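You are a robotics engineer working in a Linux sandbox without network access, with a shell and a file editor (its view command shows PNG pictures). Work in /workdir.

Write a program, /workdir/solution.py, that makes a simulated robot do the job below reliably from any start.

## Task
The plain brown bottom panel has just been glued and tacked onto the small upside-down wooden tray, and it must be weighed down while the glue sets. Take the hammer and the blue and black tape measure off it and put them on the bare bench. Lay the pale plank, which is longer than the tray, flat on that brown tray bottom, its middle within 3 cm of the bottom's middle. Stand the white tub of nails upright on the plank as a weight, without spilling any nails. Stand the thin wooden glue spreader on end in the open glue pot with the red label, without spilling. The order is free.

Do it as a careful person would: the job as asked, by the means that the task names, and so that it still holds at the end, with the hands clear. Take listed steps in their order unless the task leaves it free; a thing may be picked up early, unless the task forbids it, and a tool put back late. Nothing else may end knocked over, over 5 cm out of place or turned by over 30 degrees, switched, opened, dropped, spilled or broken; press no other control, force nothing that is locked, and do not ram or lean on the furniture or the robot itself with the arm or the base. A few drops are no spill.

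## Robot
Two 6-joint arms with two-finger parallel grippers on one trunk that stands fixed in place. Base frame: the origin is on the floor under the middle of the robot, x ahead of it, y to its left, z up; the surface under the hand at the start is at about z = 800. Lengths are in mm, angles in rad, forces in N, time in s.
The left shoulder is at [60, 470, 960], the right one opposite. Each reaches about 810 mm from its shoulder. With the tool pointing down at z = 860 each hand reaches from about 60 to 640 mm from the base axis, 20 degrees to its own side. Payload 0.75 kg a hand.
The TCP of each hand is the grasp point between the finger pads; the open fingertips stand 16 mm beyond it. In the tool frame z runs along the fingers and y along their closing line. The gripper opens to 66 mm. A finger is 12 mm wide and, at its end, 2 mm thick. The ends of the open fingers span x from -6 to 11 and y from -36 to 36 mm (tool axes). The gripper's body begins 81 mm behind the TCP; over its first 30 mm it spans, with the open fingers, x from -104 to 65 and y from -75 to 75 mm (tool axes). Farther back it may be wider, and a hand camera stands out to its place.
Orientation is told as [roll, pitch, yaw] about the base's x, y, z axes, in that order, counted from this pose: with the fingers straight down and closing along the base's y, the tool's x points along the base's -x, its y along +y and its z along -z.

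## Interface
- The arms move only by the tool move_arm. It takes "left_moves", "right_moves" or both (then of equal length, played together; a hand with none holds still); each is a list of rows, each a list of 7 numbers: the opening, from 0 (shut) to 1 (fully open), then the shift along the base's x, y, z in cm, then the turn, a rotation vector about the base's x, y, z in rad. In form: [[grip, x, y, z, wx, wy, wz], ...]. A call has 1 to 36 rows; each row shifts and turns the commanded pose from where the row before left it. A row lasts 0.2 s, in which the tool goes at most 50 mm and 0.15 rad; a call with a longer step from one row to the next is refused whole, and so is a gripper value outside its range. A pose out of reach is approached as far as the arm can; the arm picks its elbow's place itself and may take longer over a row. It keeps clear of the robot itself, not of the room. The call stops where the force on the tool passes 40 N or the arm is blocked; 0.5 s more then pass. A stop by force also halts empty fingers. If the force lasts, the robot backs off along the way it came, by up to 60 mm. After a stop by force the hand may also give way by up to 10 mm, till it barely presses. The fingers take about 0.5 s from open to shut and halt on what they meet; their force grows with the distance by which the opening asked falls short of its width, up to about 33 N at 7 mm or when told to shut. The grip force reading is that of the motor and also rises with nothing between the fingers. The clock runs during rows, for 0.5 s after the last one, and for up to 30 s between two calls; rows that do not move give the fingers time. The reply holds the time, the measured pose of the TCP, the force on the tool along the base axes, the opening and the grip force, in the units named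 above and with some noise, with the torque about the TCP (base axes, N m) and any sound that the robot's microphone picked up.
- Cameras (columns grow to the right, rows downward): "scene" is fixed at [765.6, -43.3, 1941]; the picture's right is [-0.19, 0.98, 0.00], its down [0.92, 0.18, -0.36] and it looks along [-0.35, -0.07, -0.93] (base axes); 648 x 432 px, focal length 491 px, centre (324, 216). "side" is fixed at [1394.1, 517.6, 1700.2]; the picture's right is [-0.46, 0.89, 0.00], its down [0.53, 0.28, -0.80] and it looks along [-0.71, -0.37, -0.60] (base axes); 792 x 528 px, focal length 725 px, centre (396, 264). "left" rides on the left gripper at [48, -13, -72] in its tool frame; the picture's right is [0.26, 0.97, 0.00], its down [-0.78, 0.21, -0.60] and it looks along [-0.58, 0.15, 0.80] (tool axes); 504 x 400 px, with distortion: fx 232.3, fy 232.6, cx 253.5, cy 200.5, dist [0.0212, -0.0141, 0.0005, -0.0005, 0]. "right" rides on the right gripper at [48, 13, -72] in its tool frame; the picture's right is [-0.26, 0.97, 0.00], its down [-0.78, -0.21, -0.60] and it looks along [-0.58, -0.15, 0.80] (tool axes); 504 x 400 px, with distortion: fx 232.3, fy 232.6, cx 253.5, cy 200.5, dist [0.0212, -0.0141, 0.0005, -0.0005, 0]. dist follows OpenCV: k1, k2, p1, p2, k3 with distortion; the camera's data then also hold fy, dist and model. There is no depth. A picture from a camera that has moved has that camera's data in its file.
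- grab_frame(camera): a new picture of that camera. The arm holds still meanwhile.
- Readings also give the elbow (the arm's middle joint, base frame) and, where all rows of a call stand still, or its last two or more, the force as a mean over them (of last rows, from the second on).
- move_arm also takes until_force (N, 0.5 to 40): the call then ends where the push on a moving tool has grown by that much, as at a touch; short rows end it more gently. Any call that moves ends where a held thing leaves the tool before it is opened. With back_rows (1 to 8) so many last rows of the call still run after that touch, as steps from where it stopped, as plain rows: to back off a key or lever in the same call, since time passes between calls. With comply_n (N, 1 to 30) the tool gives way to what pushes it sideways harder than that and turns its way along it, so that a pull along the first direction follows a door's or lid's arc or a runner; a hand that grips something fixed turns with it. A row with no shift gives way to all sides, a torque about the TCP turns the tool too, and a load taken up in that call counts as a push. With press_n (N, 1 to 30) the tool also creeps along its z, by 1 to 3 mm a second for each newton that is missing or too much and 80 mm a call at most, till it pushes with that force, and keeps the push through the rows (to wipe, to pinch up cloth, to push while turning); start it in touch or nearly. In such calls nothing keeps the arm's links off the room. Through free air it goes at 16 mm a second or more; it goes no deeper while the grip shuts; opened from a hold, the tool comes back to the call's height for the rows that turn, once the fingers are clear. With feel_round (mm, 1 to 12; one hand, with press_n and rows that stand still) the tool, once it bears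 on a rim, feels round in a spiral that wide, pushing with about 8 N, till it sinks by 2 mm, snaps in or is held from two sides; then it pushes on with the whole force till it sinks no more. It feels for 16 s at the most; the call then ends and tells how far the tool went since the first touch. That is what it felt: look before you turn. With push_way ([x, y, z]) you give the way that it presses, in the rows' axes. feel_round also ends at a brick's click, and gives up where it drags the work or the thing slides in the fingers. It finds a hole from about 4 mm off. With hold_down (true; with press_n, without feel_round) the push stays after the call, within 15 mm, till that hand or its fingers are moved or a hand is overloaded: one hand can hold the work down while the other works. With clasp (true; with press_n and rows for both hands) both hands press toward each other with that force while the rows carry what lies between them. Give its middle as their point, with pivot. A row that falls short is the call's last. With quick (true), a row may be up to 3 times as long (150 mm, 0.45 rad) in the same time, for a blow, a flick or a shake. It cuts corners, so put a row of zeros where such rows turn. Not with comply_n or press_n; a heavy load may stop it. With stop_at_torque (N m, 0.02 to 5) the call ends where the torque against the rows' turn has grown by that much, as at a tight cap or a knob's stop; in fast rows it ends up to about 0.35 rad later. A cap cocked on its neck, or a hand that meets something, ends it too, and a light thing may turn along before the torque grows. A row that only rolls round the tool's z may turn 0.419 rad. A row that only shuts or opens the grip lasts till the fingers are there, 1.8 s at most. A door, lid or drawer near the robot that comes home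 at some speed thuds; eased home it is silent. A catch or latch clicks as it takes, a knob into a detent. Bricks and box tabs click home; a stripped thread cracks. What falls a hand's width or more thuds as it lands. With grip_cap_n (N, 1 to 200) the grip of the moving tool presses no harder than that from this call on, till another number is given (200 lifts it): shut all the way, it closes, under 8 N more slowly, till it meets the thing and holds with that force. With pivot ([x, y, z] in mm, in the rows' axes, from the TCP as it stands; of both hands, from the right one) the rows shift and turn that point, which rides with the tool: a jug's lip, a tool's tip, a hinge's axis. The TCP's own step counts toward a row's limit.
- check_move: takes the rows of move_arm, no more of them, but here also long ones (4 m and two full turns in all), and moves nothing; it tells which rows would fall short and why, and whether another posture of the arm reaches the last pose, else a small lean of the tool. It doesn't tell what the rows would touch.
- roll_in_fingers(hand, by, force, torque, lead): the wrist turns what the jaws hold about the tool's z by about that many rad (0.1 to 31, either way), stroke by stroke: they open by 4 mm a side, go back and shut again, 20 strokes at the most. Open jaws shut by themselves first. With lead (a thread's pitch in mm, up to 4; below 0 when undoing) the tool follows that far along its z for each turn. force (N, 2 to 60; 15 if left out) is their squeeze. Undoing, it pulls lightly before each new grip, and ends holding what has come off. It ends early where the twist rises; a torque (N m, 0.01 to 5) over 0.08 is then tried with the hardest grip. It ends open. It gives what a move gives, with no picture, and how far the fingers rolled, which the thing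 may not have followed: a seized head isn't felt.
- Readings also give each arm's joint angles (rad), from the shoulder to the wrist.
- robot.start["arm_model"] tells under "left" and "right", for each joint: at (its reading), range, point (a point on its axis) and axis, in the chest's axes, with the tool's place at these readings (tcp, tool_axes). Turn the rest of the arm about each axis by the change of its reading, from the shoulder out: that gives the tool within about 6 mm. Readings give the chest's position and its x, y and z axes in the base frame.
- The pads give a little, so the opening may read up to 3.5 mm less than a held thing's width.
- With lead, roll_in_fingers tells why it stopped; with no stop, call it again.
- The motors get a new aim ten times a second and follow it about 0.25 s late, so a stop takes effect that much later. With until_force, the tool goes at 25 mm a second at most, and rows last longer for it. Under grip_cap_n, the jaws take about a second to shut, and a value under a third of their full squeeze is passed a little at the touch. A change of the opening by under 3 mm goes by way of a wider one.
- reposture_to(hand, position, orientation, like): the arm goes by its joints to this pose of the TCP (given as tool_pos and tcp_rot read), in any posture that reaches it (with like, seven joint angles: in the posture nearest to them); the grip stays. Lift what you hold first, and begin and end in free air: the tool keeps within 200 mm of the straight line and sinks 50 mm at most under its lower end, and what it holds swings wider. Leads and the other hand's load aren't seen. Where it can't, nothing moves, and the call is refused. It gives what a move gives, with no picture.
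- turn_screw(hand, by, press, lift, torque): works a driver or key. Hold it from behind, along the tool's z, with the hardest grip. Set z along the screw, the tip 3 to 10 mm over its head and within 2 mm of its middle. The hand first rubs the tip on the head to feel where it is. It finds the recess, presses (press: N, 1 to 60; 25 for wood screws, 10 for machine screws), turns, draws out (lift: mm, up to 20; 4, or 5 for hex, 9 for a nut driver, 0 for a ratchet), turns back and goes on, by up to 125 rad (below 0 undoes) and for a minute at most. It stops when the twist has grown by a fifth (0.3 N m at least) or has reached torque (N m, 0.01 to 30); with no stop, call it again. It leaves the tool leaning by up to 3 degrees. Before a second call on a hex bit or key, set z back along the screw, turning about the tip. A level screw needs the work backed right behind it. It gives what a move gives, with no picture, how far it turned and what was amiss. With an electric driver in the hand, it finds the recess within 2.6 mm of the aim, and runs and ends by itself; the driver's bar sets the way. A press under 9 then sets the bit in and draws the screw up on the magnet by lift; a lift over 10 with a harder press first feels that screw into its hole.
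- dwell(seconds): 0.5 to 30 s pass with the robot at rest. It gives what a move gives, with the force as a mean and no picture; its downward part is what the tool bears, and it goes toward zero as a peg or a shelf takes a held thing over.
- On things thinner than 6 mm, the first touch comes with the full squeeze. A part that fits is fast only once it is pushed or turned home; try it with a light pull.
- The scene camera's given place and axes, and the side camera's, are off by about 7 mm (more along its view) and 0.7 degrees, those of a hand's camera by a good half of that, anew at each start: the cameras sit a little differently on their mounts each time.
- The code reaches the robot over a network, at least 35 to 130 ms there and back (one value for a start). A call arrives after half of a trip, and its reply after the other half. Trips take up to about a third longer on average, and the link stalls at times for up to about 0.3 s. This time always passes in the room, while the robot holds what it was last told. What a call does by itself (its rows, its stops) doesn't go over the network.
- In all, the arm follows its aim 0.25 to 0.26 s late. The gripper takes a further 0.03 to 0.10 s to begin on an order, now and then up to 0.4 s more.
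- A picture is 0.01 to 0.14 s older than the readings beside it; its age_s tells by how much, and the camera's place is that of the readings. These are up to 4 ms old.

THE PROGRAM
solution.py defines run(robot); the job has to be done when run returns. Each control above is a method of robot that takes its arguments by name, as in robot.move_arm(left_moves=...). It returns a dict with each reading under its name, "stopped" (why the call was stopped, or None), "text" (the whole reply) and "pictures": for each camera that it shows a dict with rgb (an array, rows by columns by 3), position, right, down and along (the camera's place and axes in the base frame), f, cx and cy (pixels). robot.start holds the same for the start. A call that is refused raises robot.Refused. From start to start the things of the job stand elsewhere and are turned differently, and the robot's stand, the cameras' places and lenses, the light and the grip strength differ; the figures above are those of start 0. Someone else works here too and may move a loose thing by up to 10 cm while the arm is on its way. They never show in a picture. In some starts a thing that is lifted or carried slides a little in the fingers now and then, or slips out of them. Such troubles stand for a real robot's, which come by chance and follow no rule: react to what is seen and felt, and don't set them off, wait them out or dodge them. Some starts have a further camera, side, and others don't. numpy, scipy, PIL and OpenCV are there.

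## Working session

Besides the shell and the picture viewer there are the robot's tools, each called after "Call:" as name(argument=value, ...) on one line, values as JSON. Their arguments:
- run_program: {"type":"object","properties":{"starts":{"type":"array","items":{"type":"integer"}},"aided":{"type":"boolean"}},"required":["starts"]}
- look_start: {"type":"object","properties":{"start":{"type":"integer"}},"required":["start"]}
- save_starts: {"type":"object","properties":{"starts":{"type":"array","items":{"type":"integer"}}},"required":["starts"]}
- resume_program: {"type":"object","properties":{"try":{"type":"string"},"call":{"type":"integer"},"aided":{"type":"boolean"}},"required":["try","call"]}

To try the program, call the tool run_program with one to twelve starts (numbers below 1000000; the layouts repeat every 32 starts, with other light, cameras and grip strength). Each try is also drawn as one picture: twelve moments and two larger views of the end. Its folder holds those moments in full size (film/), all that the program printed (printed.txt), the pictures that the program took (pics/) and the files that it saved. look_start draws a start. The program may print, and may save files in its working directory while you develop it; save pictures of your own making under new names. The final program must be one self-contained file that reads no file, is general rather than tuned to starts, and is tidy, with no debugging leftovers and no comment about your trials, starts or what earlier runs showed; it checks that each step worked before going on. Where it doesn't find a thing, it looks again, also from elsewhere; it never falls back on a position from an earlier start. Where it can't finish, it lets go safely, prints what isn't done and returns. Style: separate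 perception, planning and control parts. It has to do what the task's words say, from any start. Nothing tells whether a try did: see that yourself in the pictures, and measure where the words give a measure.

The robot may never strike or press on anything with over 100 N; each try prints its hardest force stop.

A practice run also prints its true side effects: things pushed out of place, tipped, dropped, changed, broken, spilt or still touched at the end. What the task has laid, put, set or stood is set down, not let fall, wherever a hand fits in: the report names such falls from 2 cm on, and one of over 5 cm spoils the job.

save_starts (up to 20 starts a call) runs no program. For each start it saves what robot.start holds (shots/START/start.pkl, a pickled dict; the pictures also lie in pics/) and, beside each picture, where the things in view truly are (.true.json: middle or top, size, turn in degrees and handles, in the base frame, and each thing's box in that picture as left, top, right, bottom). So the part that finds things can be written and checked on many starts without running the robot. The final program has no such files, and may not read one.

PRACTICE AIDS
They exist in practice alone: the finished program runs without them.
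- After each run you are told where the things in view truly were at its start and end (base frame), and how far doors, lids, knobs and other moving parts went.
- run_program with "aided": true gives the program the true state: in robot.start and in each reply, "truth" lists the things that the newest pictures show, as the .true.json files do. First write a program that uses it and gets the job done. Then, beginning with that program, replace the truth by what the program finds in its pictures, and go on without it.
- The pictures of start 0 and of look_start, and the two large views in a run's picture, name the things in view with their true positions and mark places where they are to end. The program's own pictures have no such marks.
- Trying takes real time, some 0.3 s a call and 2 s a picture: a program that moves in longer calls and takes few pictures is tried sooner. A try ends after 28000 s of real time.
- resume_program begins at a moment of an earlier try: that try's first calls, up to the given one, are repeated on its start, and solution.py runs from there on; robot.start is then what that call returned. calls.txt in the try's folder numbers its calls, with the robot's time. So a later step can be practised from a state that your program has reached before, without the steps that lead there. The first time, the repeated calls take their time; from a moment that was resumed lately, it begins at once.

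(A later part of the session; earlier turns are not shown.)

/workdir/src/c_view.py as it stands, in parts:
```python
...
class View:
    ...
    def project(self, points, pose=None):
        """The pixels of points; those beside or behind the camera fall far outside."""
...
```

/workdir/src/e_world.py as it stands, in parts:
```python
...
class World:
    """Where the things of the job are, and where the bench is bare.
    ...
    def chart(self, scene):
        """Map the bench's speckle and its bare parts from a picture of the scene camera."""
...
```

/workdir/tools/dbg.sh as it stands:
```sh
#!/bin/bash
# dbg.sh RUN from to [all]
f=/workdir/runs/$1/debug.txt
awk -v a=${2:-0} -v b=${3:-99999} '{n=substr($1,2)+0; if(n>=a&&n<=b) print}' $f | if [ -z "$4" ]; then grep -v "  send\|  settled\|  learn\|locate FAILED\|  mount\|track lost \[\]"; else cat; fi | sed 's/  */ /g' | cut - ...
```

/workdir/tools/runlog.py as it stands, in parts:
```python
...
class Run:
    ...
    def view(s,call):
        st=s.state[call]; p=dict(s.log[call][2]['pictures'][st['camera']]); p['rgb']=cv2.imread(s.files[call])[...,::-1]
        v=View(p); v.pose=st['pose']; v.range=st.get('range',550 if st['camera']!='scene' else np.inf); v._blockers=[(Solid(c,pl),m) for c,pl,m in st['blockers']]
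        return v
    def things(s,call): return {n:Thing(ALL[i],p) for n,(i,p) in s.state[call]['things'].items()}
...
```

View /workdir/runs/035_start40057/film.png

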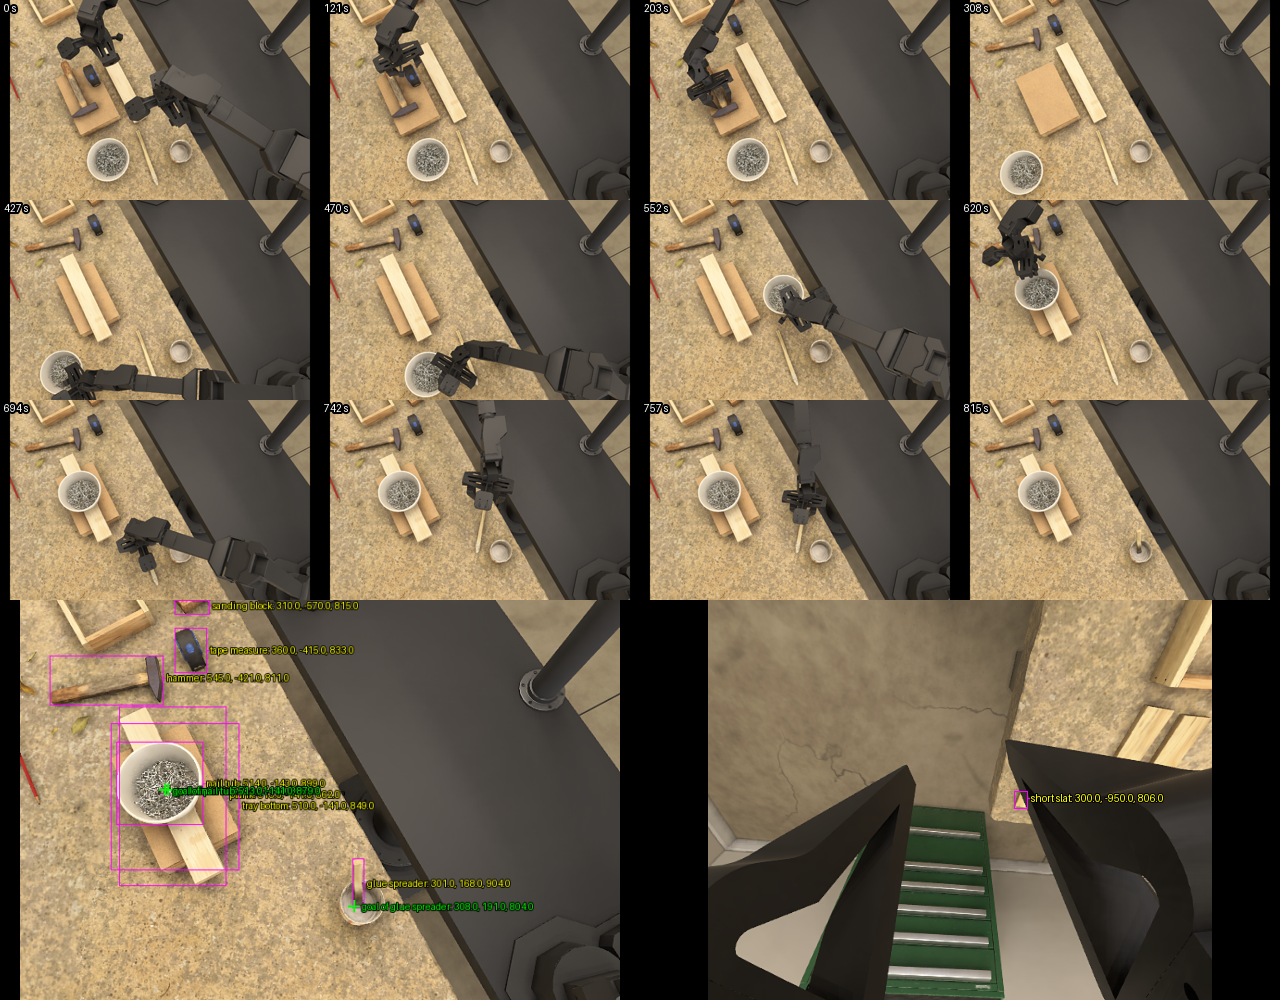

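```bash
cd /workdir && W=260 tools/dbg.sh 035_start40057 97 240 all | grep -v "learn\|mount" | head -150; cat tools/plan0.py; cat tools/halfturn.py
```

```text
[97 t227] send r 1 [0. 0. 5. 0. 0. 0.] -> [ 479.7 -409.1 815.8] F [-10.1 -1.5 7.6] open 24.8
[97 t227] LOWERED [-0.6 0.3 -1.6 0.4 0.3 0.2] hammer [ 542. -417. 810.] -15
[98 t229] send r 2 [0. 0. 0. 0. 0. 0.] -> [ 479.5 -409.1 815.8] F [-2.9 -0.5 -0.7] open 47.9
[99 t230] send r 2 [ 5.5 0.4 17.1 0.2 -2.3 -0. ] -> [ 480.4 -409. 815.6] F [ 8.6 0.6 -5.8] open 47.9
[100 t232] send r 7 [22. -6. 44. -0.2 0.2 -0.2] -> [ 505.5 -414.4 864.9] F [-14.2 -0.5 -3.1] open 47.9
[101 t232] send r 1 [-3. -1. -5.1 -0.3 1.3 -0. ] -> [ 504.9 -415.2 868.6] F [-14.4 0. 0.1] open 47.9
[101 t232] settled 5 9.2
[102 t238] send r 26 [-373.8 -347.9 250.3 -15.8 -18.5 -55.3] -> [ 135.6 -775.5 1117.3] F [ 4.9 -14.2 7.3] open 47.9
[103 t239] send r 1 [-5.6 5.5 2.7 -0.8 0.1 0.2] -> [ 129.8 -768.9 1120.5] F [ 3.7 -13. 8.8] open 47.9
[103 t239] settled 6 1.2
[104 t239] track lost [] ['tray [ 508. -139. 826.] 90', 'plank [ 372. -150. 810.] 90', 'nail tub [532. 101. 827.] 0', 'tape meas [ 358. -413. 834.] 92', 'hammer [ 544. -420. 812.] -14', 'glue pot [303. 195. 858.] 0', 'glue spre [411. 156. 804.] 82']
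[104 t239] PLAN nail tub aside_goal ('left', 13.4, 'tips', array([-16.3, 61.7, 27. ]), 'z', array([ 7. , 2.3, -6.8]), 'direct', True)
[105 t255] send l 29 [ 370.9 -610.5 -143.1 21. -28.1 -40.6] -> [499. 175.8 976.6] F [-9.9 11. -0.4] open 65.7
[106 t256] send l 1 [ 1.9 -5.4 4.8 -1.2 -0.4 -0.7] -> [500.6 170.1 980.3] F [-12.2 14.7 -1.2] open 65.7
[106 t256] settled 6 0.8
[107 t256] locate FAILED
[108 t256] track lost [] ['tray [ 508. -139. 826.] 90', 'plank [ 372. -150. 810.] 90', 'nail tub [533. 100. 827.] 0', 'tape meas [ 358. -413. 834.] 92', 'hammer [ 544. -420. 812.] -14', 'glue pot [303. 195. 858.] 0', 'glue spre [411. 156. 804.] 82']
[109 t259] send l 5 [ -0. 0.6 -90.6 -0.1 0.4 0.3] -> [502. 165.6 897.7] F [ 2.9 -5.1 6.4] open 65.7
[110 t260] send l 1 [-1.2 4.8 -6.9 0.8 0.7 0.1] -> [500.9 168.2 891.9] F [ 2.1 -3.4 4.9] open 65.7
[110 t260] settled 6 2.4
[112 t260] track lost [] ['tray [ 508. -139. 826.] 90', 'plank [ 372. -150. 810.] 90', 'nail tub [534. 103. 827.] 0', 'tape meas [ 358. -413. 834.] 92', 'hammer [ 544. -420. 812.] -14', 'glue pot [303. 195. 858.] 0', 'glue spre [411. 156. 804.] 82']
[113 t263] send l 2 [0. 0. 0. 0. 0. 0.] -> [507.7 170.4 889.3] F [-2. 2.1 3.2] open 26.0
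[114 t264] send l 2 [ -3.3 -0.7 -13.9 -0.5 0.3 -0.5] -> [506.2 172. 876. ] F [ 4.1 -3.6 5.7] open 26.0
[115 t264] send l 1 [-1.5 -2.4 -0.5 -0.3 0.4 -0.4] -> [504.6 170.4 873.6] F [ 1.2 -0.4 4.4] open 26.0
[115 t264] settled 2.5 1.9
[117 t264] track lost [] ['tray [ 508. -139. 826.] 90', 'plank [ 372. -150. 810.] 90', 'nail tub [534. 103. 827.] 0', 'tape meas [ 358. -413. 834.] 92', 'hammer [ 544. -420. 812.] -14', 'glue pot [303. 195. 858.] 0', 'glue spre [411. 156. 804.] 82']
[118 t266] send l 2 [ 1.4 -4.9 -17.2 -0.1 -0.1 0.2] -> [503.3 168.8 853.5] F [-9.8 12.3 5.1] open 26.0
[119 t267] send l 2 [ 4.5 -4.7 -7.5 -0.1 -0.5 -0.1] -> [508. 164.5 845.5] F [-11.4 12.5 4.8] open 26.0
[120 t268] send l 1 [ 0.5 -1.6 -5.2 -0.4 -0.2 -0.1] -> [509.4 161.4 841.2] F [-5.6 7.3 5.1] open 26.0
[121 t268] send l 1 [-0.8 1.4 -1. 0.4 0.3 0.1] -> [509.5 161. 841.2] F [-4. 5.6 4.3] open 26.0
[121 t268] settled 1.5 2.3
[122 t268] locate FAILED
[123 t268] track lost [] ['tray [ 508. -139. 826.] 90', 'plank [ 372. -150. 810.] 90', 'nail tub [534. 103. 827.] 0', 'tape meas [ 358. -413. 834.] 92', 'hammer [ 544. -420. 812.] -14', 'glue pot [303. 195. 858.] 0', 'glue spre [411. 156. 804.] 82']
[124 t270] send l 2 [0. 0. 0. 0. 0. 0.] -> [509.2 160.6 841.6] F [-8.6 11. 4.4] open 6.4
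[124 t270] TAKEN nail tub open 6.4 grip 23.8
[125 t272] send l 8 [ 0.6 -0.4 46.2 -0.1 -0.2 -0.3] -> [505.2 163.3 858.9] F [ 3.6 -2.9 -10.4] open 5.9
[126 t273] send l 2 [ 3.9 -2.4 6.6 -2. -2. 0.5] -> [508.7 160.3 865.8] F [ 5.5 -8.5 -9.3] open 6.0
[126 t273] settled 6 0.9
[127 t278] send l 19 [189.2 -28.9 12.1 -0.8 -4.9 -29.9] -> [694.5 124.3 880.4] F [-29.1 18.6 -1.3] open 6.0
[128 t280] send l 5 [ -1.9 4.6 -15.4 2.9 -0.5 0.1] -> [696.3 131.6 870.2] F [ 7.8 -4.2 4. ] open 6.0
[128 t280] settled 6 5.9
[129 t280] send l 2 [-3.3 -2.3 -6. 0.3 0.6 -0.1] -> [692.9 130.6 863.9] F [-0.6 1.1 2.6] open 6.0
[129 t280] settled 6 1.2
[130 t280] locate FAILED
[130 t280] HELD nail tub [685. 66. 851.] -30 tilt 0.2 TRUE [690.0, 64.0, 850.0] yaw 162.0 tilt 2 z [820.0, 880.0] open 6.0
[131 t280] track lost [] ['tray [ 508. -139. 826.] 90', 'plank [ 372. -150. 810.] 90', 'nail tub [685. 66. 851.] -30', 'tape meas [ 358. -413. 834.] 92', 'hammer [ 544. -420. 812.] -14', 'glue pot [303. 195. 858.] 0', 'glue spre [411. 156. 804.] 82']
[131 t280] settled 2.5 1.2
[132 t282] send l 2 [ 0.1 -1.2 -7.7 0.1 0.2 0.1] -> [692. 130.2 855.3] F [-17.3 13. 0.7] open 6.0
[133 t283] send l 1 [ 0.9 -0.7 -6.1 -0.2 -0.2 0. ] -> [692.7 129.1 850.8] F [1.4 0.6 4.1] open 6.0
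[134 t284] send l 1 [ 0. 0. -3. 0. 0. 0.] -> [691.9 129.4 845.2] F [-11.4 7.8 3.8] open 6.0
[135 t284] send l 1 [ 0. 0. -3. 0. 0. 0.] -> [692.1 129.3 842.8] F [-8.9 6.7 3.4] open 6.0
[136 t285] send l 1 [ 0. 0. -3. 0. 0. 0.] -> [692.7 128.9 842.5] F [-10.5 7.5 6.5] open 6.0
[137 t286] send l 1 [ 0. 0. -3. 0. 0. 0.] -> [693.5 128.1 842.6] F [ 2.4 -1.9 4.2] open 6.0
[138 t287] send l 1 [0. 0. 5. 0. 0. 0.] -> [693.5 127.9 842.4] F [11.4 -6.2 1.1] open 6.0
[138 t287] LOWERED [ 0.5 -1.5 2.2 -0.4 -0.3 0.1] nail tub [686. 63. 830.] -30
[139 t288] send l 2 [0. 0. 0. 0. 0. 0.] -> [692.6 128.4 841.5] F [1. 0.2 1.1] open 26.3
[140 t289] send l 2 [ 3.5 -2.2 28.8 -1.2 -1.9 0. ] -> [692.5 127.9 842.9] F [-6.7 5.6 -6.4] open 26.3
[141 t291] send l 10 [ 0.3 12.7 49.6 -0.1 -0.1 -0. ] -> [694.1 136.1 889. ] F [ 8.8 -6.5 -6.6] open 26.3
[142 t292] send l 1 [-1.6 3.9 3. 0.2 -0.3 0.4] -> [694.6 139.5 895.8] F [ 29.9 -18.9 -3.6] open 26.3
[142 t292] settled 5 4.1
[144 t307] send l 66 [-558.2 643.3 215. -12.2 34.6 67.2] -> [ 134.3 777.4 1153.3] F [ 4.2 15.3 9.3] open 26.3
[145 t308] send l 6 [ -4. -7.3 -33.8 -0.9 2.6 -0.7] -> [ 128. 766. 1121.3] F [ 2.2 15.3 10.4] open 26.3
[145 t308] settled 6 4.6
[146 t308] track lost [] ['tray [ 508. -139. 826.] 90', 'plank [ 372. -150. 810.] 90', 'nail tub [689. 65. 827.] -30', 'tape meas [ 358. -413. 834.] 92', 'hammer [ 544. -420. 812.] -13', 'glue pot [303. 195. 858.] 0', 'glue spre [411. 156. 804.] 82']
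[146 t308] PLAN plank plank_goal ('right', 1.9, 'tips', array([0. , 0. , 5.5]), 'z', array([ 1.7, -0.7, -9.8]), 'direct', True)
[147 t322] send r 27 [ 241.1 599.5 -168.8 -0.5 -9.1 160. ] -> [ 369. -159.1 962.1] F [2.2 1.1 7.1] open 65.9
[148 t323] send r 1 [-1.4 1.4 -5.9 -0.7 -0.2 0.2] -> [ 366.6 -157.2 956.4] F [3. 1.5 6.1] open 65.9
[148 t323] settled 6 1.1
[150 t323] track lost [] ['tray [ 508. -139. 826.] 90', 'plank [ 371. -150. 810.] 90', 'nail tub [689. 65. 827.] -30', 'tape meas [ 358. -413. 834.] 92', 'hammer [ 544. -420. 812.] -13', 'glue pot [303. 195. 858.] 0', 'glue spre [411. 156. 804.] 82']
[151 t328] send r 5 [ 0.3 -0.8 -90.2 0.1 0.2 0. ] -> [ 367.5 -155.5 866.7] F [2.9 2.9 6.6] open 65.9
[151 t328] settled 6 2.3
[152 t328] locate FAILED
[153 t328] track lost [] ['tray [ 508. -139. 826.] 90', 'plank [ 371. -150. 810.] 90', 'nail tub [689. 65. 827.] -30', 'tape meas [ 358. -413. 834.] 92', 'hammer [ 544. -420. 812.] -13', 'glue pot [303. 195. 858.] 0', 'glue spre [411. 156. 804.] 82']
[154 t332] send r 2 [0. 0. 0. 0. 0. 0.] -> [ 366.7 -155.9 864.9] F [2.3 1.8 5.5] open 65.9
[155 t333] send r 2 [ 1.6 1.7 -14.5 0.4 0.2 0.1] -> [ 367.8 -153.3 850.5] F [2.1 3.9 5.9] open 65.9
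[155 t333] settled 2.5 1.2
[156 t333] locate FAILED
[157 t333] track lost [] ['tray [ 508. -139. 826.] 90', 'plank [ 371. -150. 810.] 90', 'nail tub [689. 65. 827.] -30', 'tape meas [ 358. -413. 834.] 92', 'hammer [ 544. -420. 812.] -13', 'glue pot [303. 195. 858.] 0', 'glue spre [411. 156. 804.] 82']
[158 t334] send r 2 [ 1.3 1.3 -12.9 0.1 -0.1 0.1] -> [ 369.3 -152.7 838.3] F [2. 2.7 6.5] open 65.9
[159 t335] send r 2 [ 0.5 2.4 -10.5 0. 0.1 0. ] -> [ 370.9 -151.7 826.7] F [-0.3 0.7 5.8] open 65.9
[160 t336] send r 1 [-0.6 2.4 -4.8 0. -0. 0.1] -> [ 371. -149.3 822.5] F [2.9 1.6 5.9] open 65.9
[160 t336] settled 1.5 0.9
[161 t336] locate FAILED
[162 t336] track lost [] ['tray [ 508. -139. 826.] 90', 'plank [ 371. -150. 810.] 90', 'nail tub [689. 65. 827.] -30', 'tape meas [ 358. -413. 834.] 92', 'hammer [ 544. -420. 812.] -13', 'glue pot [303. 195. 858.] 0', 'glue spre [411. 156. 804.] 82']
[163 t338] send r 2 [0. 0. 0. 0. 0. 0.] -> [ 369.9 -149.7 820.7] F [ 0.1 -1.1 5.1] open 54.2
[163 t338] TAKEN plank open 54.2 grip 23.9
[164 t340] send r 7 [ 0.3 -0.2 41.6 -0.1 -0.1 -0.1] -> [ 363.4 -154.1 840.6] F [ -0.7 -1.6 -11.2] open 53.5
[165 t341] send r 2 [ 6.4 4.5 3.9 1.7 -2.3 -0.3] -> [ 372.4 -148.6 846.3] F [ 4.9 4.3 -9.1] open 53.5
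[165 t341] settled 6 3.2
[166 t343] send r 5 [ 0.4 -0.2 51.3 -0.1 -0.1 -0.2] -> [ 372. -147.5 894.7] F [ -1.2 -0.8 -11.2] open 53.5
[166 t343] settled 6 3.3
[167 t346] send r 10 [133.8 9.7 3.1 -0.3 0.1 -0.5] -> [ 507.6 -135.8 912.5] F [-20.1 -13.3 -4.6] open 53.5
[168 t347] send r 2 [ -0.8 -2.6 -14.4 -1.4 1.6 0.2] -> [ 506.4 -138. 900.1] F [-12. -7.4 -0.3] open 53.5
[168 t347] settled 6 2.3
[169 t347] HELD plank [ 508. -139. 888.] 90 tilt 0.2 TRUE [511.0, -140.0, 889.0] yaw 90.0 tilt 2 z [875.0, 903.0] open 53.5
[170 t347] track lost [] ['tray [ 507. -139. 826.] 90', 'plank [ 508. -139. 888.] 90', 'nail tub [689. 65. 827.] -30', 'tape meas [ 358. -413. 834.] 92', 'hammer [ 544. -420. 812.] -13', 'glue pot [303. 195. 858.] 0', 'glue spre [411. 156. 804.] 82']
[171 t349] send r 1 [ 0.2 -0.9 -2.4 -0.2 0.1 0. ] -> [ 506.5 -138.7 895.8] F [-20.5 -13.2 -5.1] open 53.5
[171 t349] settled 2.5 2.1
[172 t350] send r 1 [ 0.2 0.3 -6. 0.4 -0.3 0.1] -> [ 508.9 -137.5 894.3] F [4.1 3.1 5.2] open 53.5
[173 t351] send r 2 [ -2.1 -1. -11.3 -0.2 0.3 0.1] -> [ 507.5 -139.3 881.8] F [-5.2 -1.7 0.8] open 53.5
[174 t352] send r 1 [ 0. 0. -3. 0. 0. 0.] -> [ 507.6 -139.3 879.4] F [5.8 2.5 4.7] open 53.5
[175 t353] send r 1 [ 0. 0. -3. 0. 0. 0.] -> [ 507.9 -139.3 876.8] F [4.1 3.2 4.4] open 53.5
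[176 t354] send r 1 [ 0. 0. -3. 0. 0. 0.] -> [ 508.1 -139.1 874.8] F [2.9 2.2 4.3] open 53.5
[177 t354] send r 1 [ 0. 0. -3. 0. 0. 0.] -> [ 508.3 -139.1 873.7] F [6.5 3.1 8.5] open 53.5
[178 t355] send r 1 [ 0. 0. -3. 0. 0. 0.] -> [ 508.6 -138.9 873.6] F [ 7.5 3.8 11.8] open 53.5
[179 t356] send r 1 [0. 0. 5. 0. 0. 0.] -> [ 508.7 -138.8 873.6] F [4.1 3. 6.5] open 53.5
[179 t356] LOWERED [ 1.9 -0.4 -0.3 0.3 -0.5 -0.2] plank [ 510. -139. 862.] 90
[180 t358] send r 2 [0. 0. 0. 0. 0. 0.] -> [ 508.6 -138.8 873.7] F [ 2. 1.1 -0.8] open 66.1
[181 t359] send r 2 [ 2.8 1.9 22.3 1.3 -1.9 0. ] -> [ 507.5 -139.8 873.7] F [-1.8 -0.6 -7. ] open 66.1
[182 t361] send r 7 [-2.1 -7.1 43.9 0.3 -0.3 -0.2] -> [ 506.8 -145.2 915.4] F [ 6.8 4.3 -6.3] open 66.1
[182 t361] settled 5 3.3
[184 t370] send r 37 [-375.6 -615.4 207. 0. 10.6 -159.8] -> [ 138.3 -774.3 1141.7] F [ 4.3 -11.7 4.9] open 66.1
[185 t371] send r 5 [ -8.2 4.3 -21.8 1.3 -2.4 -0.6] -> [ 126.9 -768. 1121. ] F [ 4.4 -12.7 8.8] open 66.1
[185 t371] settled 6 3.8
[186 t371] track lost [] ['tray [ 508. -139. 826.] 90', 'plank [ 510. -139. 862.] 90', 'nail tub [689. 65. 827.] -30', 'tape meas [ 358. -413. 834.] 91', 'hammer [ 539. -436. 812.] -12', 'glue pot [303. 195. 858.] 0', 'glue spre [411. 156. 804.] 82']
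[186 t371] PLAN nail tub tub_goal ('left', 8.6, 'tips', array([-16.3, 61.7, 27. ]), 'z', array([ 7. , 2.3, -6.8]), 'direct', False)
[189 t413] send l 76 [ 563.5 -634.7 -196. 11.8 -34.6 -67.2] -> [697. 143.1 913.5] F [-4.3 3. 3.5] open 66.0
[189 t413] settled 6 4.9
[190 t413] locate FAILED
[191 t413] track lost [] ['tray [ 508. -139. 826.] 90', 'plank [ 510. -139. 862.] 90', 'nail tub [691. 66. 827.] -30', 'tape meas [ 358. -413. 834.] 91', 'hammer [ 539. -436. 812.] -12', 'glue pot [303. 195. 858.] 0', 'glue spre [411. 156. 804.] 82']
[192 t416] send l 6 [ 0.6 -1.6 -22.1 -1.2 -0. -0.6] -> [697.1 137.4 898.1] F [ 6.2 -4.2 5.5] open 66.0
[193 t417] send l 2 [ 0.5 3.7 -7.2 0.2 0.6 0.5] -> [696.3 140.8 888.8] F [-2.4 0.4 4.8] open 66.0
[193 t417] settled 6 2.5
[194 t417] locate FAILED
[195 t417] track lost [] ['tray [ 508. -139. 826.] 90', 'plank [ 510. -139. 862.] 90', 'nail tub [691. 66. 827.] -30', 'tape meas [ 358. -413. 834.] 91', 'hammer [ 539. -436. 812.] -12', 'glue pot [303. 195. 858.] 0', 'glue spre [411. 156. 804.] 82']
[196 t420] send l 2 [0. 0. 0. 0. 0. 0.] -> [695.1 142. 883.5] F [-26.2 16. 0.2] open 26.2
[197 t421] send l 2 [ 3.3 -3.7 -8.3 0.2 -0.8 0.2] -> [699.7 142.1 874.9] F [-25.1 17.8 1.8] open 26.2
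[198 t422] send l 1 [-1.1 -3.6 0.6 -0.1 -0.2 -0.7] -> [700.1 137.9 876.7] F [-3.2 1.7 3. ] open 26.2
[198 t422] settled 2.5 2.1
[199 t422] locate FAILED
[200 t422] track lost [] ['tray [ 508. -139. 826.] 90', 'plank [ 510. -139. 862.] 90', 'nail tub [691. 66. 827.] -30', 'tape meas [ 358. -413. 834.] 91', 'hammer [ 539. -436. 812.] -12', 'glue pot [303. 195. 858.] 0', 'glue spre [411. 156. 804.] 82']
[201 t424] send l 6 [ -1.5 -4. -21. 0. 0.6 0. ] -> [697.1 135.1 853.5] F [-25. 16.3 3.7] open 26.2
[202 t425] send l 2 [ 1.3 -3.3 -7.5 -0.2 -0.3 0.1] -> [698.3 131.9 846.1] F [-24. 17.6 3.6] open 26.2
[203 t426] send l 1 [ 0.2 -1.4 -5.8 -0.1 -0.1 -0.3] -> [699.8 129.7 843.3] F [-6.8 6. 4.8] open 26.2
[204 t426] send l 1 [-1.2 0.8 -3. 0.2 0.7 -0.1] -> [698.4 127.8 841.5] F [-10.6 8.1 2.6] open 26.2
[204 t426] settled 1.5 3.0
[205 t426] locate FAILED
[206 t426] track lost [] ['tray [ 508. -139. 826.] 90', 'plank [ 510. -139. 862.] 90', 'nail tub [691. 66. 827.] -30', 'tape meas [ 358. -413. 834.] 91', 'hammer [ 539. -436. 812.] -12', 'glue pot [303. 195. 858.] 0', 'glue spre [411. 156. 804.] 82']
[207 t428] send l 2 [0. 0. 0. 0. 0. 0.] -> [698.4 128.7 840.5] F [-12.1 9.1 4. ] open 6.0
[207 t428] TAKEN nail tub open 6.0 grip 23.9
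[208 t430] send l 10 [-0. 0.2 53.1 0. -0.1 -0.1] -> [693.8 132.2 852.5] F [ -6.5 4.2 -10.3] open 5.3
[209 t432] STOPPED stopped in row 4 (left hand): the force on the tool passed its limit at 40 N (the readings are from after the stop); the commanded pose is now the measured one | time_s: 431.9 left_tool_pos: [694.6, 124.8, 864.3] left_tcp_rot: [-0.412, -0.74
[209 t432] PRINT Setback: the left arm stopped in row 4 (left hand): the force on the tool passed its limit at 40 N (the readings are from after the stop); the commanded pose is now the measured one
[210 t432] locate FAILED
[210 t432] HELD nail tub [688. 67. 843.] -31 tilt 2.1 TRUE [694.0, 64.0, 845.0] yaw 165.0 tilt 2 z [815.0, 875.0] open 5.3
[211 t432] track lost [] ['tray [ 508. -139. 826.] 90', 'plank [ 510. -139. 862.] 90', 'nail tub [688. 67. 843.] -31', 'tape meas [ 358. -413. 834.] 91', 'hammer [ 539. -436. 812.] -12', 'glue pot [303. 195. 858.] 0', 'glue spre [411. 156. 804.] 82']
[212 t435] send l 8 [-0.1 0.1 38.9 0. -0.1 -0.1] -> [695.2 131.9 873.7] F [-11.9 7.6 -8.5] open 5.3
[213 t436] send l 2 [ 1.5 -0.9 -6.2 -0.9 -1.5 0. ] -> [697.8 130.7 865.1] F [ 33.5 -20.5 -5.7] open 5.3
[213 t436] settled 6 2.5
[213 t436] PRINT Setback: no clear way for the nail tub
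from det0 import *
from i_job import *
from types import SimpleNamespace as NS
np.set_printoptions(suppress=True,linewidth=170,precision=1)
def layout(s):
    d,th=load(s); w=World()
    for s2 in starts():
        if all(v in th for v in NAMES.values()): break
        if s2%32==s%32: th={**load(s2)[1],**th}
    w.things={t.name:t for t in (true_thing(n,th[NAMES[n]]) for n in SH if NAMES[n] in th)}
    bare=np.zeros(World.ROOM_GRID.shape[:2],np.uint8); G=World.ROOM_GRID; bare[(G[...,0]>th['concrete bench']['top'][0]-680+5)&(G[...,1]>-510)&(G[...,1]<620)&(length(G[...,:2]-(618,-380))>50)]=1
    return d,w,bare
def one(s):
    d,w,B0=layout(s); G=World.ROOM_GRID
    T0=list(w.things.values()); relays=[]
    P=[Planner(Arm(d,h),w) for h in('left','right')]; msg=f'{s:3d}'
    job=Job.__new__(Job); job.world=w; job.hands=[NS(planner=p) for p in P]; job.tries=Counter()
    while True:
        t0=time.time(); bare=B0.copy()
        for t in w.things.values(): bare[np.min([b.distance(G+Z*(t.place[2]-800+t.shape.height*.6)) for b in t.bodies],0)<6]=0
        w._room=5*cv2.distanceTransform(bare,cv2.DIST_L2,5)
        n,pl=job.next_move()
        if not pl: break
        job.tries[n]+=1; t=w.things[n]
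        p=P[pl.side=='right']; G_=pl.grasp
        dl=p.delivery(raised(t.pose@G_,LIFT),Thing(t.shape,inverse(aligned(t.shape,G_))),pl.goal(w,t,p.arm))
        if not dl: msg+=f' | {n[:2]} NODELIVERY'; break
        placed,route=dl
        lean=np.degrees(np.arcsin(-G_[2,0])); tilt=np.degrees(np.arcsin(G_[2,1])); top=max(l.end[2,3] for l in route)-(t.pose@G_)[2,3]
        msg+=f' | {n.split()[-1][:2]} {p.arm.side[0]}{pl.cost:.1f} l{lean:.0f}'+(f' t{abs(tilt):.0f} x{(G_@np.r_[FINGERTIPS,1])[0]:.0f}' if t.shape is not TUB else '')+(f' h{top:.0f}' if 97<top<260 else '')+(f' d{length(placed.place-t.place):.0f}' if n=='hammer' else '')+(f' {time.time()-t0:.0f}s' if time.time()-t0>8 else '')
        P_=[raised(t.pose@G_,LIFT)]+[l.end for l in route]; ST=p.arm.stretch(np.concatenate([l.path(p.arm,a) for l,a in zip(route,P_)]+[np.array(P_)])); msg+=f' S{ST[0]:.0f}/{ST.max():.0f}/{p.arm.stretch(P_[-1]):.0f}' if ST.max()>555 else ''
        w.put(placed)
        relays.append(placed)
    if job.undone(): msg+=f' UNDONE {job.undone()}'
    im=np.full((300,620,3),60,np.uint8); im[cv2.warpAffine(B0,np.float32([[2.5,0,-165],[0,2.5,-25]]),(620,300))>0]=140
    px=lambda p:((p[:,1::-1]+(620,-200))/2).astype(np.int32)
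    for L,c in ((T0,(0,255,255)),(relays,(255,0,0)),(w.things.values(),(0,0,255))):
        for t in L:
            for b in t.bodies: cv2.polylines(im,[cv2.convexHull(px(b.corners))],True,c,1)
    return msg,im,s
if __name__=='__main__':
    R=Pool(2).map(one,[int(a) for a in sys.argv[1:]] or range(32),1)
    for m,_,_ in R: print(m)
    mont([r[1] for r in R[:12]],3,'/workdir/view/plan.png',0.8,labels=[r[2] for r in R])
from runlog import *
import g_plan
r=Run(sys.argv[1]); call=int(sys.argv[2]); name=sys.argv[3]; goal_for=globals()[sys.argv[4]]
w=World(); w.things=r.things(min(c for c in r.state if c>call)); st=r.log[0][2]
w.chart(r.view(max(c for c in r.state if c<=call and r.state[c]['camera']=='scene')))
for n,t in w.things.items(): print(n,t.middle.round(),np.degrees(heading(t.pose)).round())
for side in ('right','left'):
    p=Planner(Arm(st,side),w); t=w.things[name]; goal=goal_for(w,t,p.arm)
    print(side,'places',len(goal.places.costs),goal.places.costs[:6])
    G=p.grasps(t,goal); print('grasps',len(G.costs))
    if not len(G.costs): continue
    for g,c in list(zip(*G))[:8]: print('  ',round(c,2),(t.pose@g)[:3,2]*10,(t.pose@g)[:3,0]*10,apply(g,[FINGERTIPS])[0])
    lifted=Options(raised(t.pose@G.poses,LIFT),G.costs)
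    for cost,i,placed,route in islice(p.deliveries(t.shape,lifted,aligned(t.shape,G.poses),goal),10):
        P=[lifted.poses[i]]+[l.end for l in route]; path=np.concatenate([l.path(p.arm,a) for l,a in zip(route,P)]); S=p.arm.stretch(path)
        print(f'{cost:.2f} hold {i} z',lifted.poses[i][:3,2]*10,'yaw',np.degrees(heading(placed.pose)).round(),placed.place.round(),'stretch',S[0].round(),S.max().round(),S[-1].round(),'top',path[:,2,3].max().round())
```

```bash
cd /workdir && cat src/e_world.py && cat tools/runlog.py | head -60
```

```text
from d_hand_view import *


LEAST_SCORE = {'tray': 0.8, 'plank': 1.0, 'nail tub': 1.05, 'tape measure': 0.9, 'hammer': 0.82,
               'glue pot': 0.8, 'glue spreader': 0.85}


class Rating(NamedTuple):
    """What the views say of a thing in a certain place."""
    thing: Thing
    edges: float          # how clearly its outline shows
    weight: float         # how much of its outline is in view, summed over the views
    colours: float        # how well its colours agree; None if they are hidden

    @property
    def surplus(self):
        least = LEAST_SCORE[self.thing.name]
        return self.edges + (least - 0.6 if self.colours is None else self.colours / 2) - least

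    @property
    def good(self):
        return self.colours is not None and self.surplus > 0 and self.edges > 0.45 and self.weight > 0.3

    @property
    def doubtful(self):
        return self.surplus < 0.1

    @property
    def merit(self):
        return (self.surplus + 0.25) * self.weight


class World:
    """Where the things of the job are, and where the bench is bare.

    things    the last known place of each thing
    lost      the things that no longer show there
    fallen    the things that slipped from the hand and have not been set down since
    """

    REGION = np.array([(200, -750), (850, 750)])
    RESTS_ON = {'tape measure': ['tray'], 'hammer': ['tray'], 'plank': ['tray'], 'nail tub': ['plank', 'tray']}
    ROOM_GRID = level_grid((150, -950), (950, 950), 5)

    def __init__(self):
        self.things, self.lost, self.fallen = {}, set(), set()
        self.map = self._room = self._backdrop = None

    def knows(self, *names):
        return all(name in self.things and name not in self.lost for name in names)

    def bodies(self, *but):
        return [body for name, thing in self.things.items() if name not in but for body in thing.bodies]

    def support(self, thing):
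        """The thing that another rests on; None for the bench."""
        for base in filter(None, map(self.things.get, self.RESTS_ON.get(thing.name, []))):
            if abs(base.top - thing.place[2]) < 8 and base.covers([thing.middle], 12)[0]:
                return base
        return None

    def gaps_below(self, thing):
        """How far each point of a thing's skin could sink before it meets the bench or another thing."""
        skin = thing.skin
        grounds = [body.top_at(skin) for body in self.bodies(thing.name)]
        return skin[:, 2] - np.max([np.full(len(skin), BENCH), *grounds], 0)

    def offset(self, name, base):
        """Where a thing's foot is in the frame of the thing that should bear it; None if it rests elsewhere."""
        if not self.knows(name) or base not in self.things or self.support(self.things[name]) is not self.things[base]:
            return None
        return apply(inverse(self.things[base].pose), [self.things[name].place])[0, :2]

    def lies_aside(self, name):
        return self.knows(name) and name not in self.fallen and self.things[name].place[2] < BENCH + 5

    def plank_laid(self):
        offset = self.offset('plank', 'tray')
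        return offset is not None and length(offset) < 23 and 'plank' not in self.fallen

    def tub_stands(self):
        offset = self.offset('nail tub', 'plank')
        return offset is not None and (np.abs(offset) < (60, 16)).all() and 'nail tub' not in self.fallen

    def spreader_stands(self):
        return self.knows('glue spreader') and self.things['glue spreader'].shape is SPREADER_IN_POT

    def room(self, points):
        """How far points are from the nearest spot that is not bare bench."""
        return sample(self._room, (points[..., :2] - self.ROOM_GRID[0, 0, :2])[..., ::-1] / 5)

    def chart(self, scene):
        """Map the bench's speckle and its bare parts from a picture of the scene camera."""
        self.map = BenchMap(scene, self.bodies())
        if not self.spreader_stands():
            self._backdrop = scene
        pixels = scene.project(self.ROOM_GRID)
        foreign = np.max([scene.looks['odd'], scene.looks['flat'], scene.specks()], 0)
        bare = (smooth(sample(foreign, pixels), 0.8) < 0.5) & scene.frames(pixels)
        bare &= sample(scene.uncovered(self.bodies(), 0), pixels) > 0.5
        self._room = 5 * cv2.distanceTransform(bare.astype(np.uint8), cv2.DIST_L2, 5)

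    def put(self, thing):
        """Note that a thing has been set down. The spreader, once let go of in the pot, may lean any way."""
        upended = thing.shape in SPREADERS and thing.top > BENCH + POT.height
        self.things[thing.name] = Thing(SPREADER_IN_POT, self.things['glue pot'].pose) if upended else thing
        self.fallen.discard(thing.name)

    def drop(self, name):
        """Note that a thing has fallen out of the hand: it lies somewhere below where it was."""
        level = self.things[name].levelled()
        self.things[name] = Thing(level.shape, raised(level.pose, -self.gaps_below(level).min()))
        self.lost.add(name)
        self.fallen.add(name)

    def track(self, names, views, watched=()):
        """Follow known things to where the views show them, and note as lost those that should show and do not.

        Things that are watched are fitted anew and sought nearby even where they seem to be in place.
        """
        for name in SHAPES:
            if name not in names or not self.knows(name) or self.things[name].shape is SPREADER_IN_POT:
                continue
            known = self._rate(self.things[name], views)
            if known.weight < 0.15 or (name not in watched and known.edges > 0.6):
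                continue
            known = self._follow(known, views, 0.03 if name in watched else -0.1)
            self.things[name] = known.thing
            if known.edges < 0.42 and known.weight > 0.4:
                self.lost.add(name)

    def check_pot(self, scene):
        """Tell if the spreader is in the pot: then the mouth, and little round it, has changed since it was empty."""
        name, put_in = 'glue spreader', self.spreader_stands()
        if put_in or name in self.lost & self.fallen:
            pot = self.things['glue pot']
            mouth, around = (change(self._backdrop, scene, pot.place + ring(*radii, POT.height))
                             for radii in ((0, 30), (42, 54)))
            if mouth - around > (0.15 if put_in else 0.35) and around < 0.45:
                self.things[name] = Thing(SPREADER_IN_POT, pot.pose)
                self.lost.discard(name)
            else:
                self.lost.add(name)

    def find(self, names, views, reach):
        """Seek things within a reach of where they last were, or all over the bench if they are yet unseen."""
        for name in (name for name in SHAPES if name in names):
            last = self.things.get(name)
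            found = self._search(name, views, self._around(last, reach) if last else self.REGION)
            if found:
                self.things[name] = found.thing
                self.lost.discard(name)
            elif last:
                self.lost.add(name)

    def _around(self, thing, reach):
        return np.clip(thing.place[:2] + np.array([[-reach], [reach]]), *self.REGION)

    def _in_front(self, thing):
        """The bodies that may hide a part of a thing."""
        return [body for body in self.bodies(thing.name, *self.lost) if body.high[2] > thing.place[2] + 3]

    def _refit(self, thing, views):
        return fit_resting(views, thing, self._in_front(thing))

    def _rate(self, thing, views):
        bodies = self._in_front(thing)
        colours = [likeness(view, thing, bodies) for view in views if view.trust(thing.place)]
        colours = max((each for each in colours if each is not None), default=None)
        return Rating(thing, *edge_evidence(views, thing, bodies), colours)

    def _follow(self, known, views, leniency):
        """The rating of a resting thing after a new fit; or at another place nearby, if that is clearly better."""
        refitted = self._rate(self._refit(known.thing, views), views)
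        if refitted.edges > max(known.edges - leniency, 0.55):
            known = refitted
        other = self._search(known.thing.name, views, self._around(known.thing, 130), known.thing)
        better = other and other.merit > known.merit + 0.06 * known.weight
        if better and known.colours is None:
            better = other.edges > known.edges + 0.15
        return other if better and (known.doubtful or other.thing.overlaps(known.thing)) else known

    def _guesses(self, name, views, region):
        supports = [self.things[other] for other in self.RESTS_ON.get(name, []) if other in self.things]
        shapes = [shape for shape in SHAPES[name] if shape is not SPREADER_ON_EDGE or name in self.lost & self.fallen]
        for view, shape, support in product(views, shapes, [None] + supports):
            low, high = np.clip(region, view.eye[:2] - view.range, view.eye[:2] + view.range)
            if support:
                low = np.maximum(low, support.bodies[0].low[:2] - shape.radius / 2)
                high = np.minimum(high, support.bodies[0].high[:2] + shape.radius / 2)
            if (high - low > 6).all():
                for pose in candidates(view, shape, support.top if support else BENCH, low, high, 4):
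                    yield Thing(shape, pose)
                    if name in self.fallen and shape.radius > 100:
                        yield from self._propped(Thing(shape, pose), view.eye)

    def _propped(self, seen, eye):
        """The ways in which a long thing may lie across or against others, if from an eye it looks like a level one."""
        for weight in seen.shape.balance + np.array([-22, 22]):
            thing = seen
            for _ in range(3):
                place = eye + (seen.place - eye) * (thing.place[2] - eye[2]) / (seen.place[2] - eye[2])
                thing = self._sunk(Thing(seen.shape, frame(thing.pose[:3, :3], place)), weight)
            if thing.leans or abs(thing.place[2] - seen.place[2]) > 5:
                yield thing

    def _sunk(self, thing, weight):
        """A thing let down, and tipped a little, till the point of its axis at which its weight acts lies lowest."""
        pivot = apply(thing.pose, [(weight, 0, 0)])[0]
        levers = np.cross(thing.skin - pivot, Z)[:, :2]
        rise, *tip = linprog((1, 0, 0), -np.c_[np.ones(len(levers)), levers], self.gaps_below(thing),
                             bounds=[(None, None), (-0.25, 0.25), (-0.25, 0.25)]).x
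        return Thing(thing.shape, frame(turn([*tip, 0]), pivot + rise * Z) @ shift(-pivot) @ thing.pose)

    def _slid(self, thing, views):
        """A long thing, moved along itself to where its ends show best."""
        if thing.shape.radius < 100:
            return thing
        bodies = self._in_front(thing)
        slid = [Thing(thing.shape, thing.pose @ shift(step * X)) for step in sorted(range(-105, 106, 7), key=abs)]
        evidence = np.array([edge_evidence(views, each, bodies) for each in slid])
        return slid[np.argmax((evidence[:, 0] - 0.45) * evidence[:, 1])]

    def _search(self, name, views, region, known=None):
        """The rating of the likeliest place of a thing within a region; None if none is good enough."""
        guesses = [*self._guesses(name, views, region), *([self._slid(known, views)] if known else [])]
        ratings = [self._rate(self._refit(guess, views), views) for guess in guesses if self._possible(guess, 12)]
        return max((each for each in ratings if each.good and self._possible(each.thing, 7)),
                   key=lambda each: each.merit, default=None)

    def _possible(self, thing, overlap):
        """Whether a thing is borne by what is under it and runs through none of the things found before it."""
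        earlier = filter(self.knows, list(SHAPES)[:list(SHAPES).index(thing.name)])
        if any(body.distance(thing.skin).min() < -overlap for name in earlier for body in self.things[name].bodies):
            return False
        if thing.name in self.fallen:
            return self.gaps_below(thing).min() < overlap
        return thing.place[2] < BENCH + 5 or self.support(thing) is not None
from det0 import *
from i_job import *
np.set_printoptions(suppress=True,linewidth=190,precision=1)
ALL=[shape for shapes in SHAPES.values() for shape in shapes]+[SPREADER_IN_POT]
TNAME={'tray':'tray bottom'}
class Run:
    def __init__(s,name):
        s.name=name; s.dir='/workdir/runs/'+name
        s.log,s.states=pickle.load(open(s.dir+'/log.pkl','rb'))
        k=int(name[:3]); M=[0,1,2,3,6,6,7,8,9,11] if k<=14 else [0,1,2,3,6,7,8,9,11] if k<=23 else [0,1,2,3,4,5,6,7,8,9,11] if k<=25 else range(12)
        for st in s.states:
            st['things']={n:(M[i],p) for n,(i,p) in st['things'].items()}
            if st.get('load'): st['load']=(M[st['load'][0]],st['load'][1])
        f=sorted((x for x in glob.glob(s.dir+'/pics/*.png') if '/000_' not in x),key=lambda x:int(os.path.basename(x).split('_')[0]))
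        s.files={st['call']:x for st,x in zip(s.states,f)}; s.state={st['call']:st for st in s.states}
    def view(s,call):
        st=s.state[call]; p=dict(s.log[call][2]['pictures'][st['camera']]); p['rgb']=cv2.imread(s.files[call])[...,::-1]
        v=View(p); v.pose=st['pose']; v.range=st.get('range',550 if st['camera']!='scene' else np.inf); v._blockers=[(Solid(c,pl),m) for c,pl,m in st['blockers']]
        return v
    def things(s,call): return {n:Thing(ALL[i],p) for n,(i,p) in s.state[call]['things'].items()}
    def truth(s,call): return {t['name']:t for t in s.log[call][2].get('truth',[]) if 'centre' in t}
KEY={v:k for k,v in NAMES.items()}; MINE={k:SH[k].name for k in SH}
def to_map(r):
    """planar similarity truth->map from the first survey"""
    c=[s['call'] for s in r.states if s['camera']=='scene'][1]; T=r.things(c); tr={}
    for s in r.states[:6]: tr.update(r.truth(s['call']))
    A=[];B=[]
    for n in ('tray bottom','plank','nail tub','glue pot','tape measure','hammer'):
        m=MINE[KEY[n]]
        if n in tr and m in T:
            b=apply(T[m].pose,[T[m].shape.middle])[0,:2]
            if length(b-tr[n]['centre'][:2])<40: A.append(tr[n]['centre'][:2]); B.append(b)
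    A=np.array(A)@(1,1j);B=np.array(B)@(1,1j); a,b=A-A.mean(),B-B.mean(); k=(np.vdot(a,b)+1e4)/(np.vdot(a,a)+1e4)
    return lambda p:(lambda z:np.array([z.real,z.imag]))(k*(p[0]+1j*p[1]-A.mean())+B.mean()), np.angle(k)
def true_things(r):
    """for each state the true resting things in the map frame"""
    f,dy=to_map(r); last={}; out={}; hs=r.things([s['call'] for s in r.states if s['camera']=='scene'][1]).get('hammer')
    for s in r.states:
        tr=r.truth(s['call']); fresh=set()
        for n,t in tr.items():
            if n not in KEY: continue
            k=KEY[n]; sh=hs.shape if k=='hammer' and hs else SH[k]; foot=t['foot_top_z'][0] if k!='tray' else 800
            rest=[h for h in (800,852,872) if abs(foot-h)<3]
            if not rest or t['tilt']>2: last.pop(sh.name,None); continue
            R=about(Z,np.radians(t['yaw'])+dy+(np.pi if k in('hammer','spreader') else 0))
            p=np.r_[f(t['centre']),0]-R@sh.middle; p[2]=rest[0]
            last[sh.name]=Thing(sh,frame(R,p)); fresh.add(sh.name)
        out[s['call']]=(dict(last),fresh)
    return out
```

```bash
cd /workdir/tools && export OMP_NUM_THREADS=1 && python3 halfturn.py 035_start40057 104 'nail tub' aside_goal
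```

```text
tray [ 508. -139.  826.] 90.0
plank [ 372. -150.  810.] 90.0
nail tub [532. 101. 827.] 0.0
tape measure [ 358. -413.  834.] 92.0
hammer [ 544. -420.  812.] -14.0
glue pot [303. 195. 858.] 0.0
glue spreader [411. 156. 804.] 82.0
right places 600 [5.5 5.5 5.5 5.5 5.5 5.5]
grasps 2
   5.84 [ 3.3  6.6 -6.8] [-0.3 -7.1 -7. ] [-55.1  32.1  27. ]
   5.67 [ 1.5  7.2 -6.8] [ 1.6 -6.9 -7. ] [-61.6  16.8  27. ]
17.59 hold 1 z [ 1.5  7.2 -6.8] yaw 0.0 [ 700. -190.  800.] stretch 577.0 582.0 565.0 top 914.0
17.94 hold 0 z [ 3.3  6.6 -6.8] yaw 15.0 [ 700. -190.  800.] stretch 579.0 585.0 565.0 top 914.0
left places 600 [5.5 5.5 5.5 5.5 5.5 5.5]
grasps 60
   2.91 [ 7.   2.3 -6.8] [-5.2 -4.8 -7. ] [-16.3  61.7  27. ]
   0.0 [ 1.1 -1.9 -9.8] [8.7 5.  0. ] [-30.8  53.3  27. ]
   0.0 [ 2.2 -0.  -9.8] [ -0. -10.   0.] [-61.6   0.   27. ]
   0.0 [ 1.9 -1.1 -9.8] [-5.  -8.7  0. ] [-53.3  30.8  27. ]
   0.0 [ 2.1 -0.6 -9.8] [2.6 9.7 0. ] [-59.5  15.9  27. ]
   0.0 [ 2.2 -0.  -9.8] [ 0. 10.  0.] [-61.6   0.   27. ]
   0.0 [ 2.1 -0.6 -9.8] [-2.6 -9.7  0. ] [-59.5  15.9  27. ]
   0.0 [ 1.1 -1.9 -9.8] [-8.7 -5.   0. ] [-30.8  53.3  27. ]
13.48 hold 0 z [ 7.   2.3 -6.8] yaw -30.0 [685.  65. 800.] stretch 471.0 580.0 580.0 top 864.0
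14.23 hold 0 z [ 7.   2.3 -6.8] yaw -15.0 [685.  65. 800.] stretch 471.0 586.0 586.0 top 864.0
14.39 hold 15 z [ 7.  -2.3 -6.8] yaw -30.0 [685.  65. 800.] stretch 493.0 582.0 582.0 top 864.0
14.41 hold 0 z [ 7.   2.3 -6.8] yaw -30.0 [700.  80. 800.] stretch 471.0 585.0 585.0 top 864.0
14.52 hold 15 z [ 7.  -2.3 -6.8] yaw -45.0 [685.  65. 800.] stretch 493.0 585.0 582.0 top 894.0
```

```bash
cd /workdir/tools && export OMP_NUM_THREADS=1 && cat > roommap.py <<'E'
from runlog import *
r=Run(sys.argv[1]); call=int(sys.argv[2])
w=World(); w.things=r.things(min(c for c in r.state if c>call)); st=r.log[0][2]
v=r.view(max(c for c in r.state if c<=call and r.state[c]['camera']=='scene')); w.chart(v)
room=np.clip(w._room*3,0,255).astype(np.uint8); im=cv2.resize(room,None,fx=3,fy=3,interpolation=cv2.INTER_NEAREST)
px=v.project(World.ROOM_GRID).astype(np.float32)
top=cv2.remap(cv2.imread(r.files[max(c for c in r.state if c<=call and r.state[c]['camera']=='scene')]),cv2.resize(px[...,0],None,fx=3,fy=3),cv2.resize(px[...,1],None,fx=3,fy=3),cv2.INTER_LINEAR)
cv2.imwrite('/workdir/view/room.png',np.vstack([cv2.cvtColor(im,cv2.COLOR_GRAY2BGR),top]))
E
python3 roommap.py 035_start40057 104
```

```text
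(no output)
```

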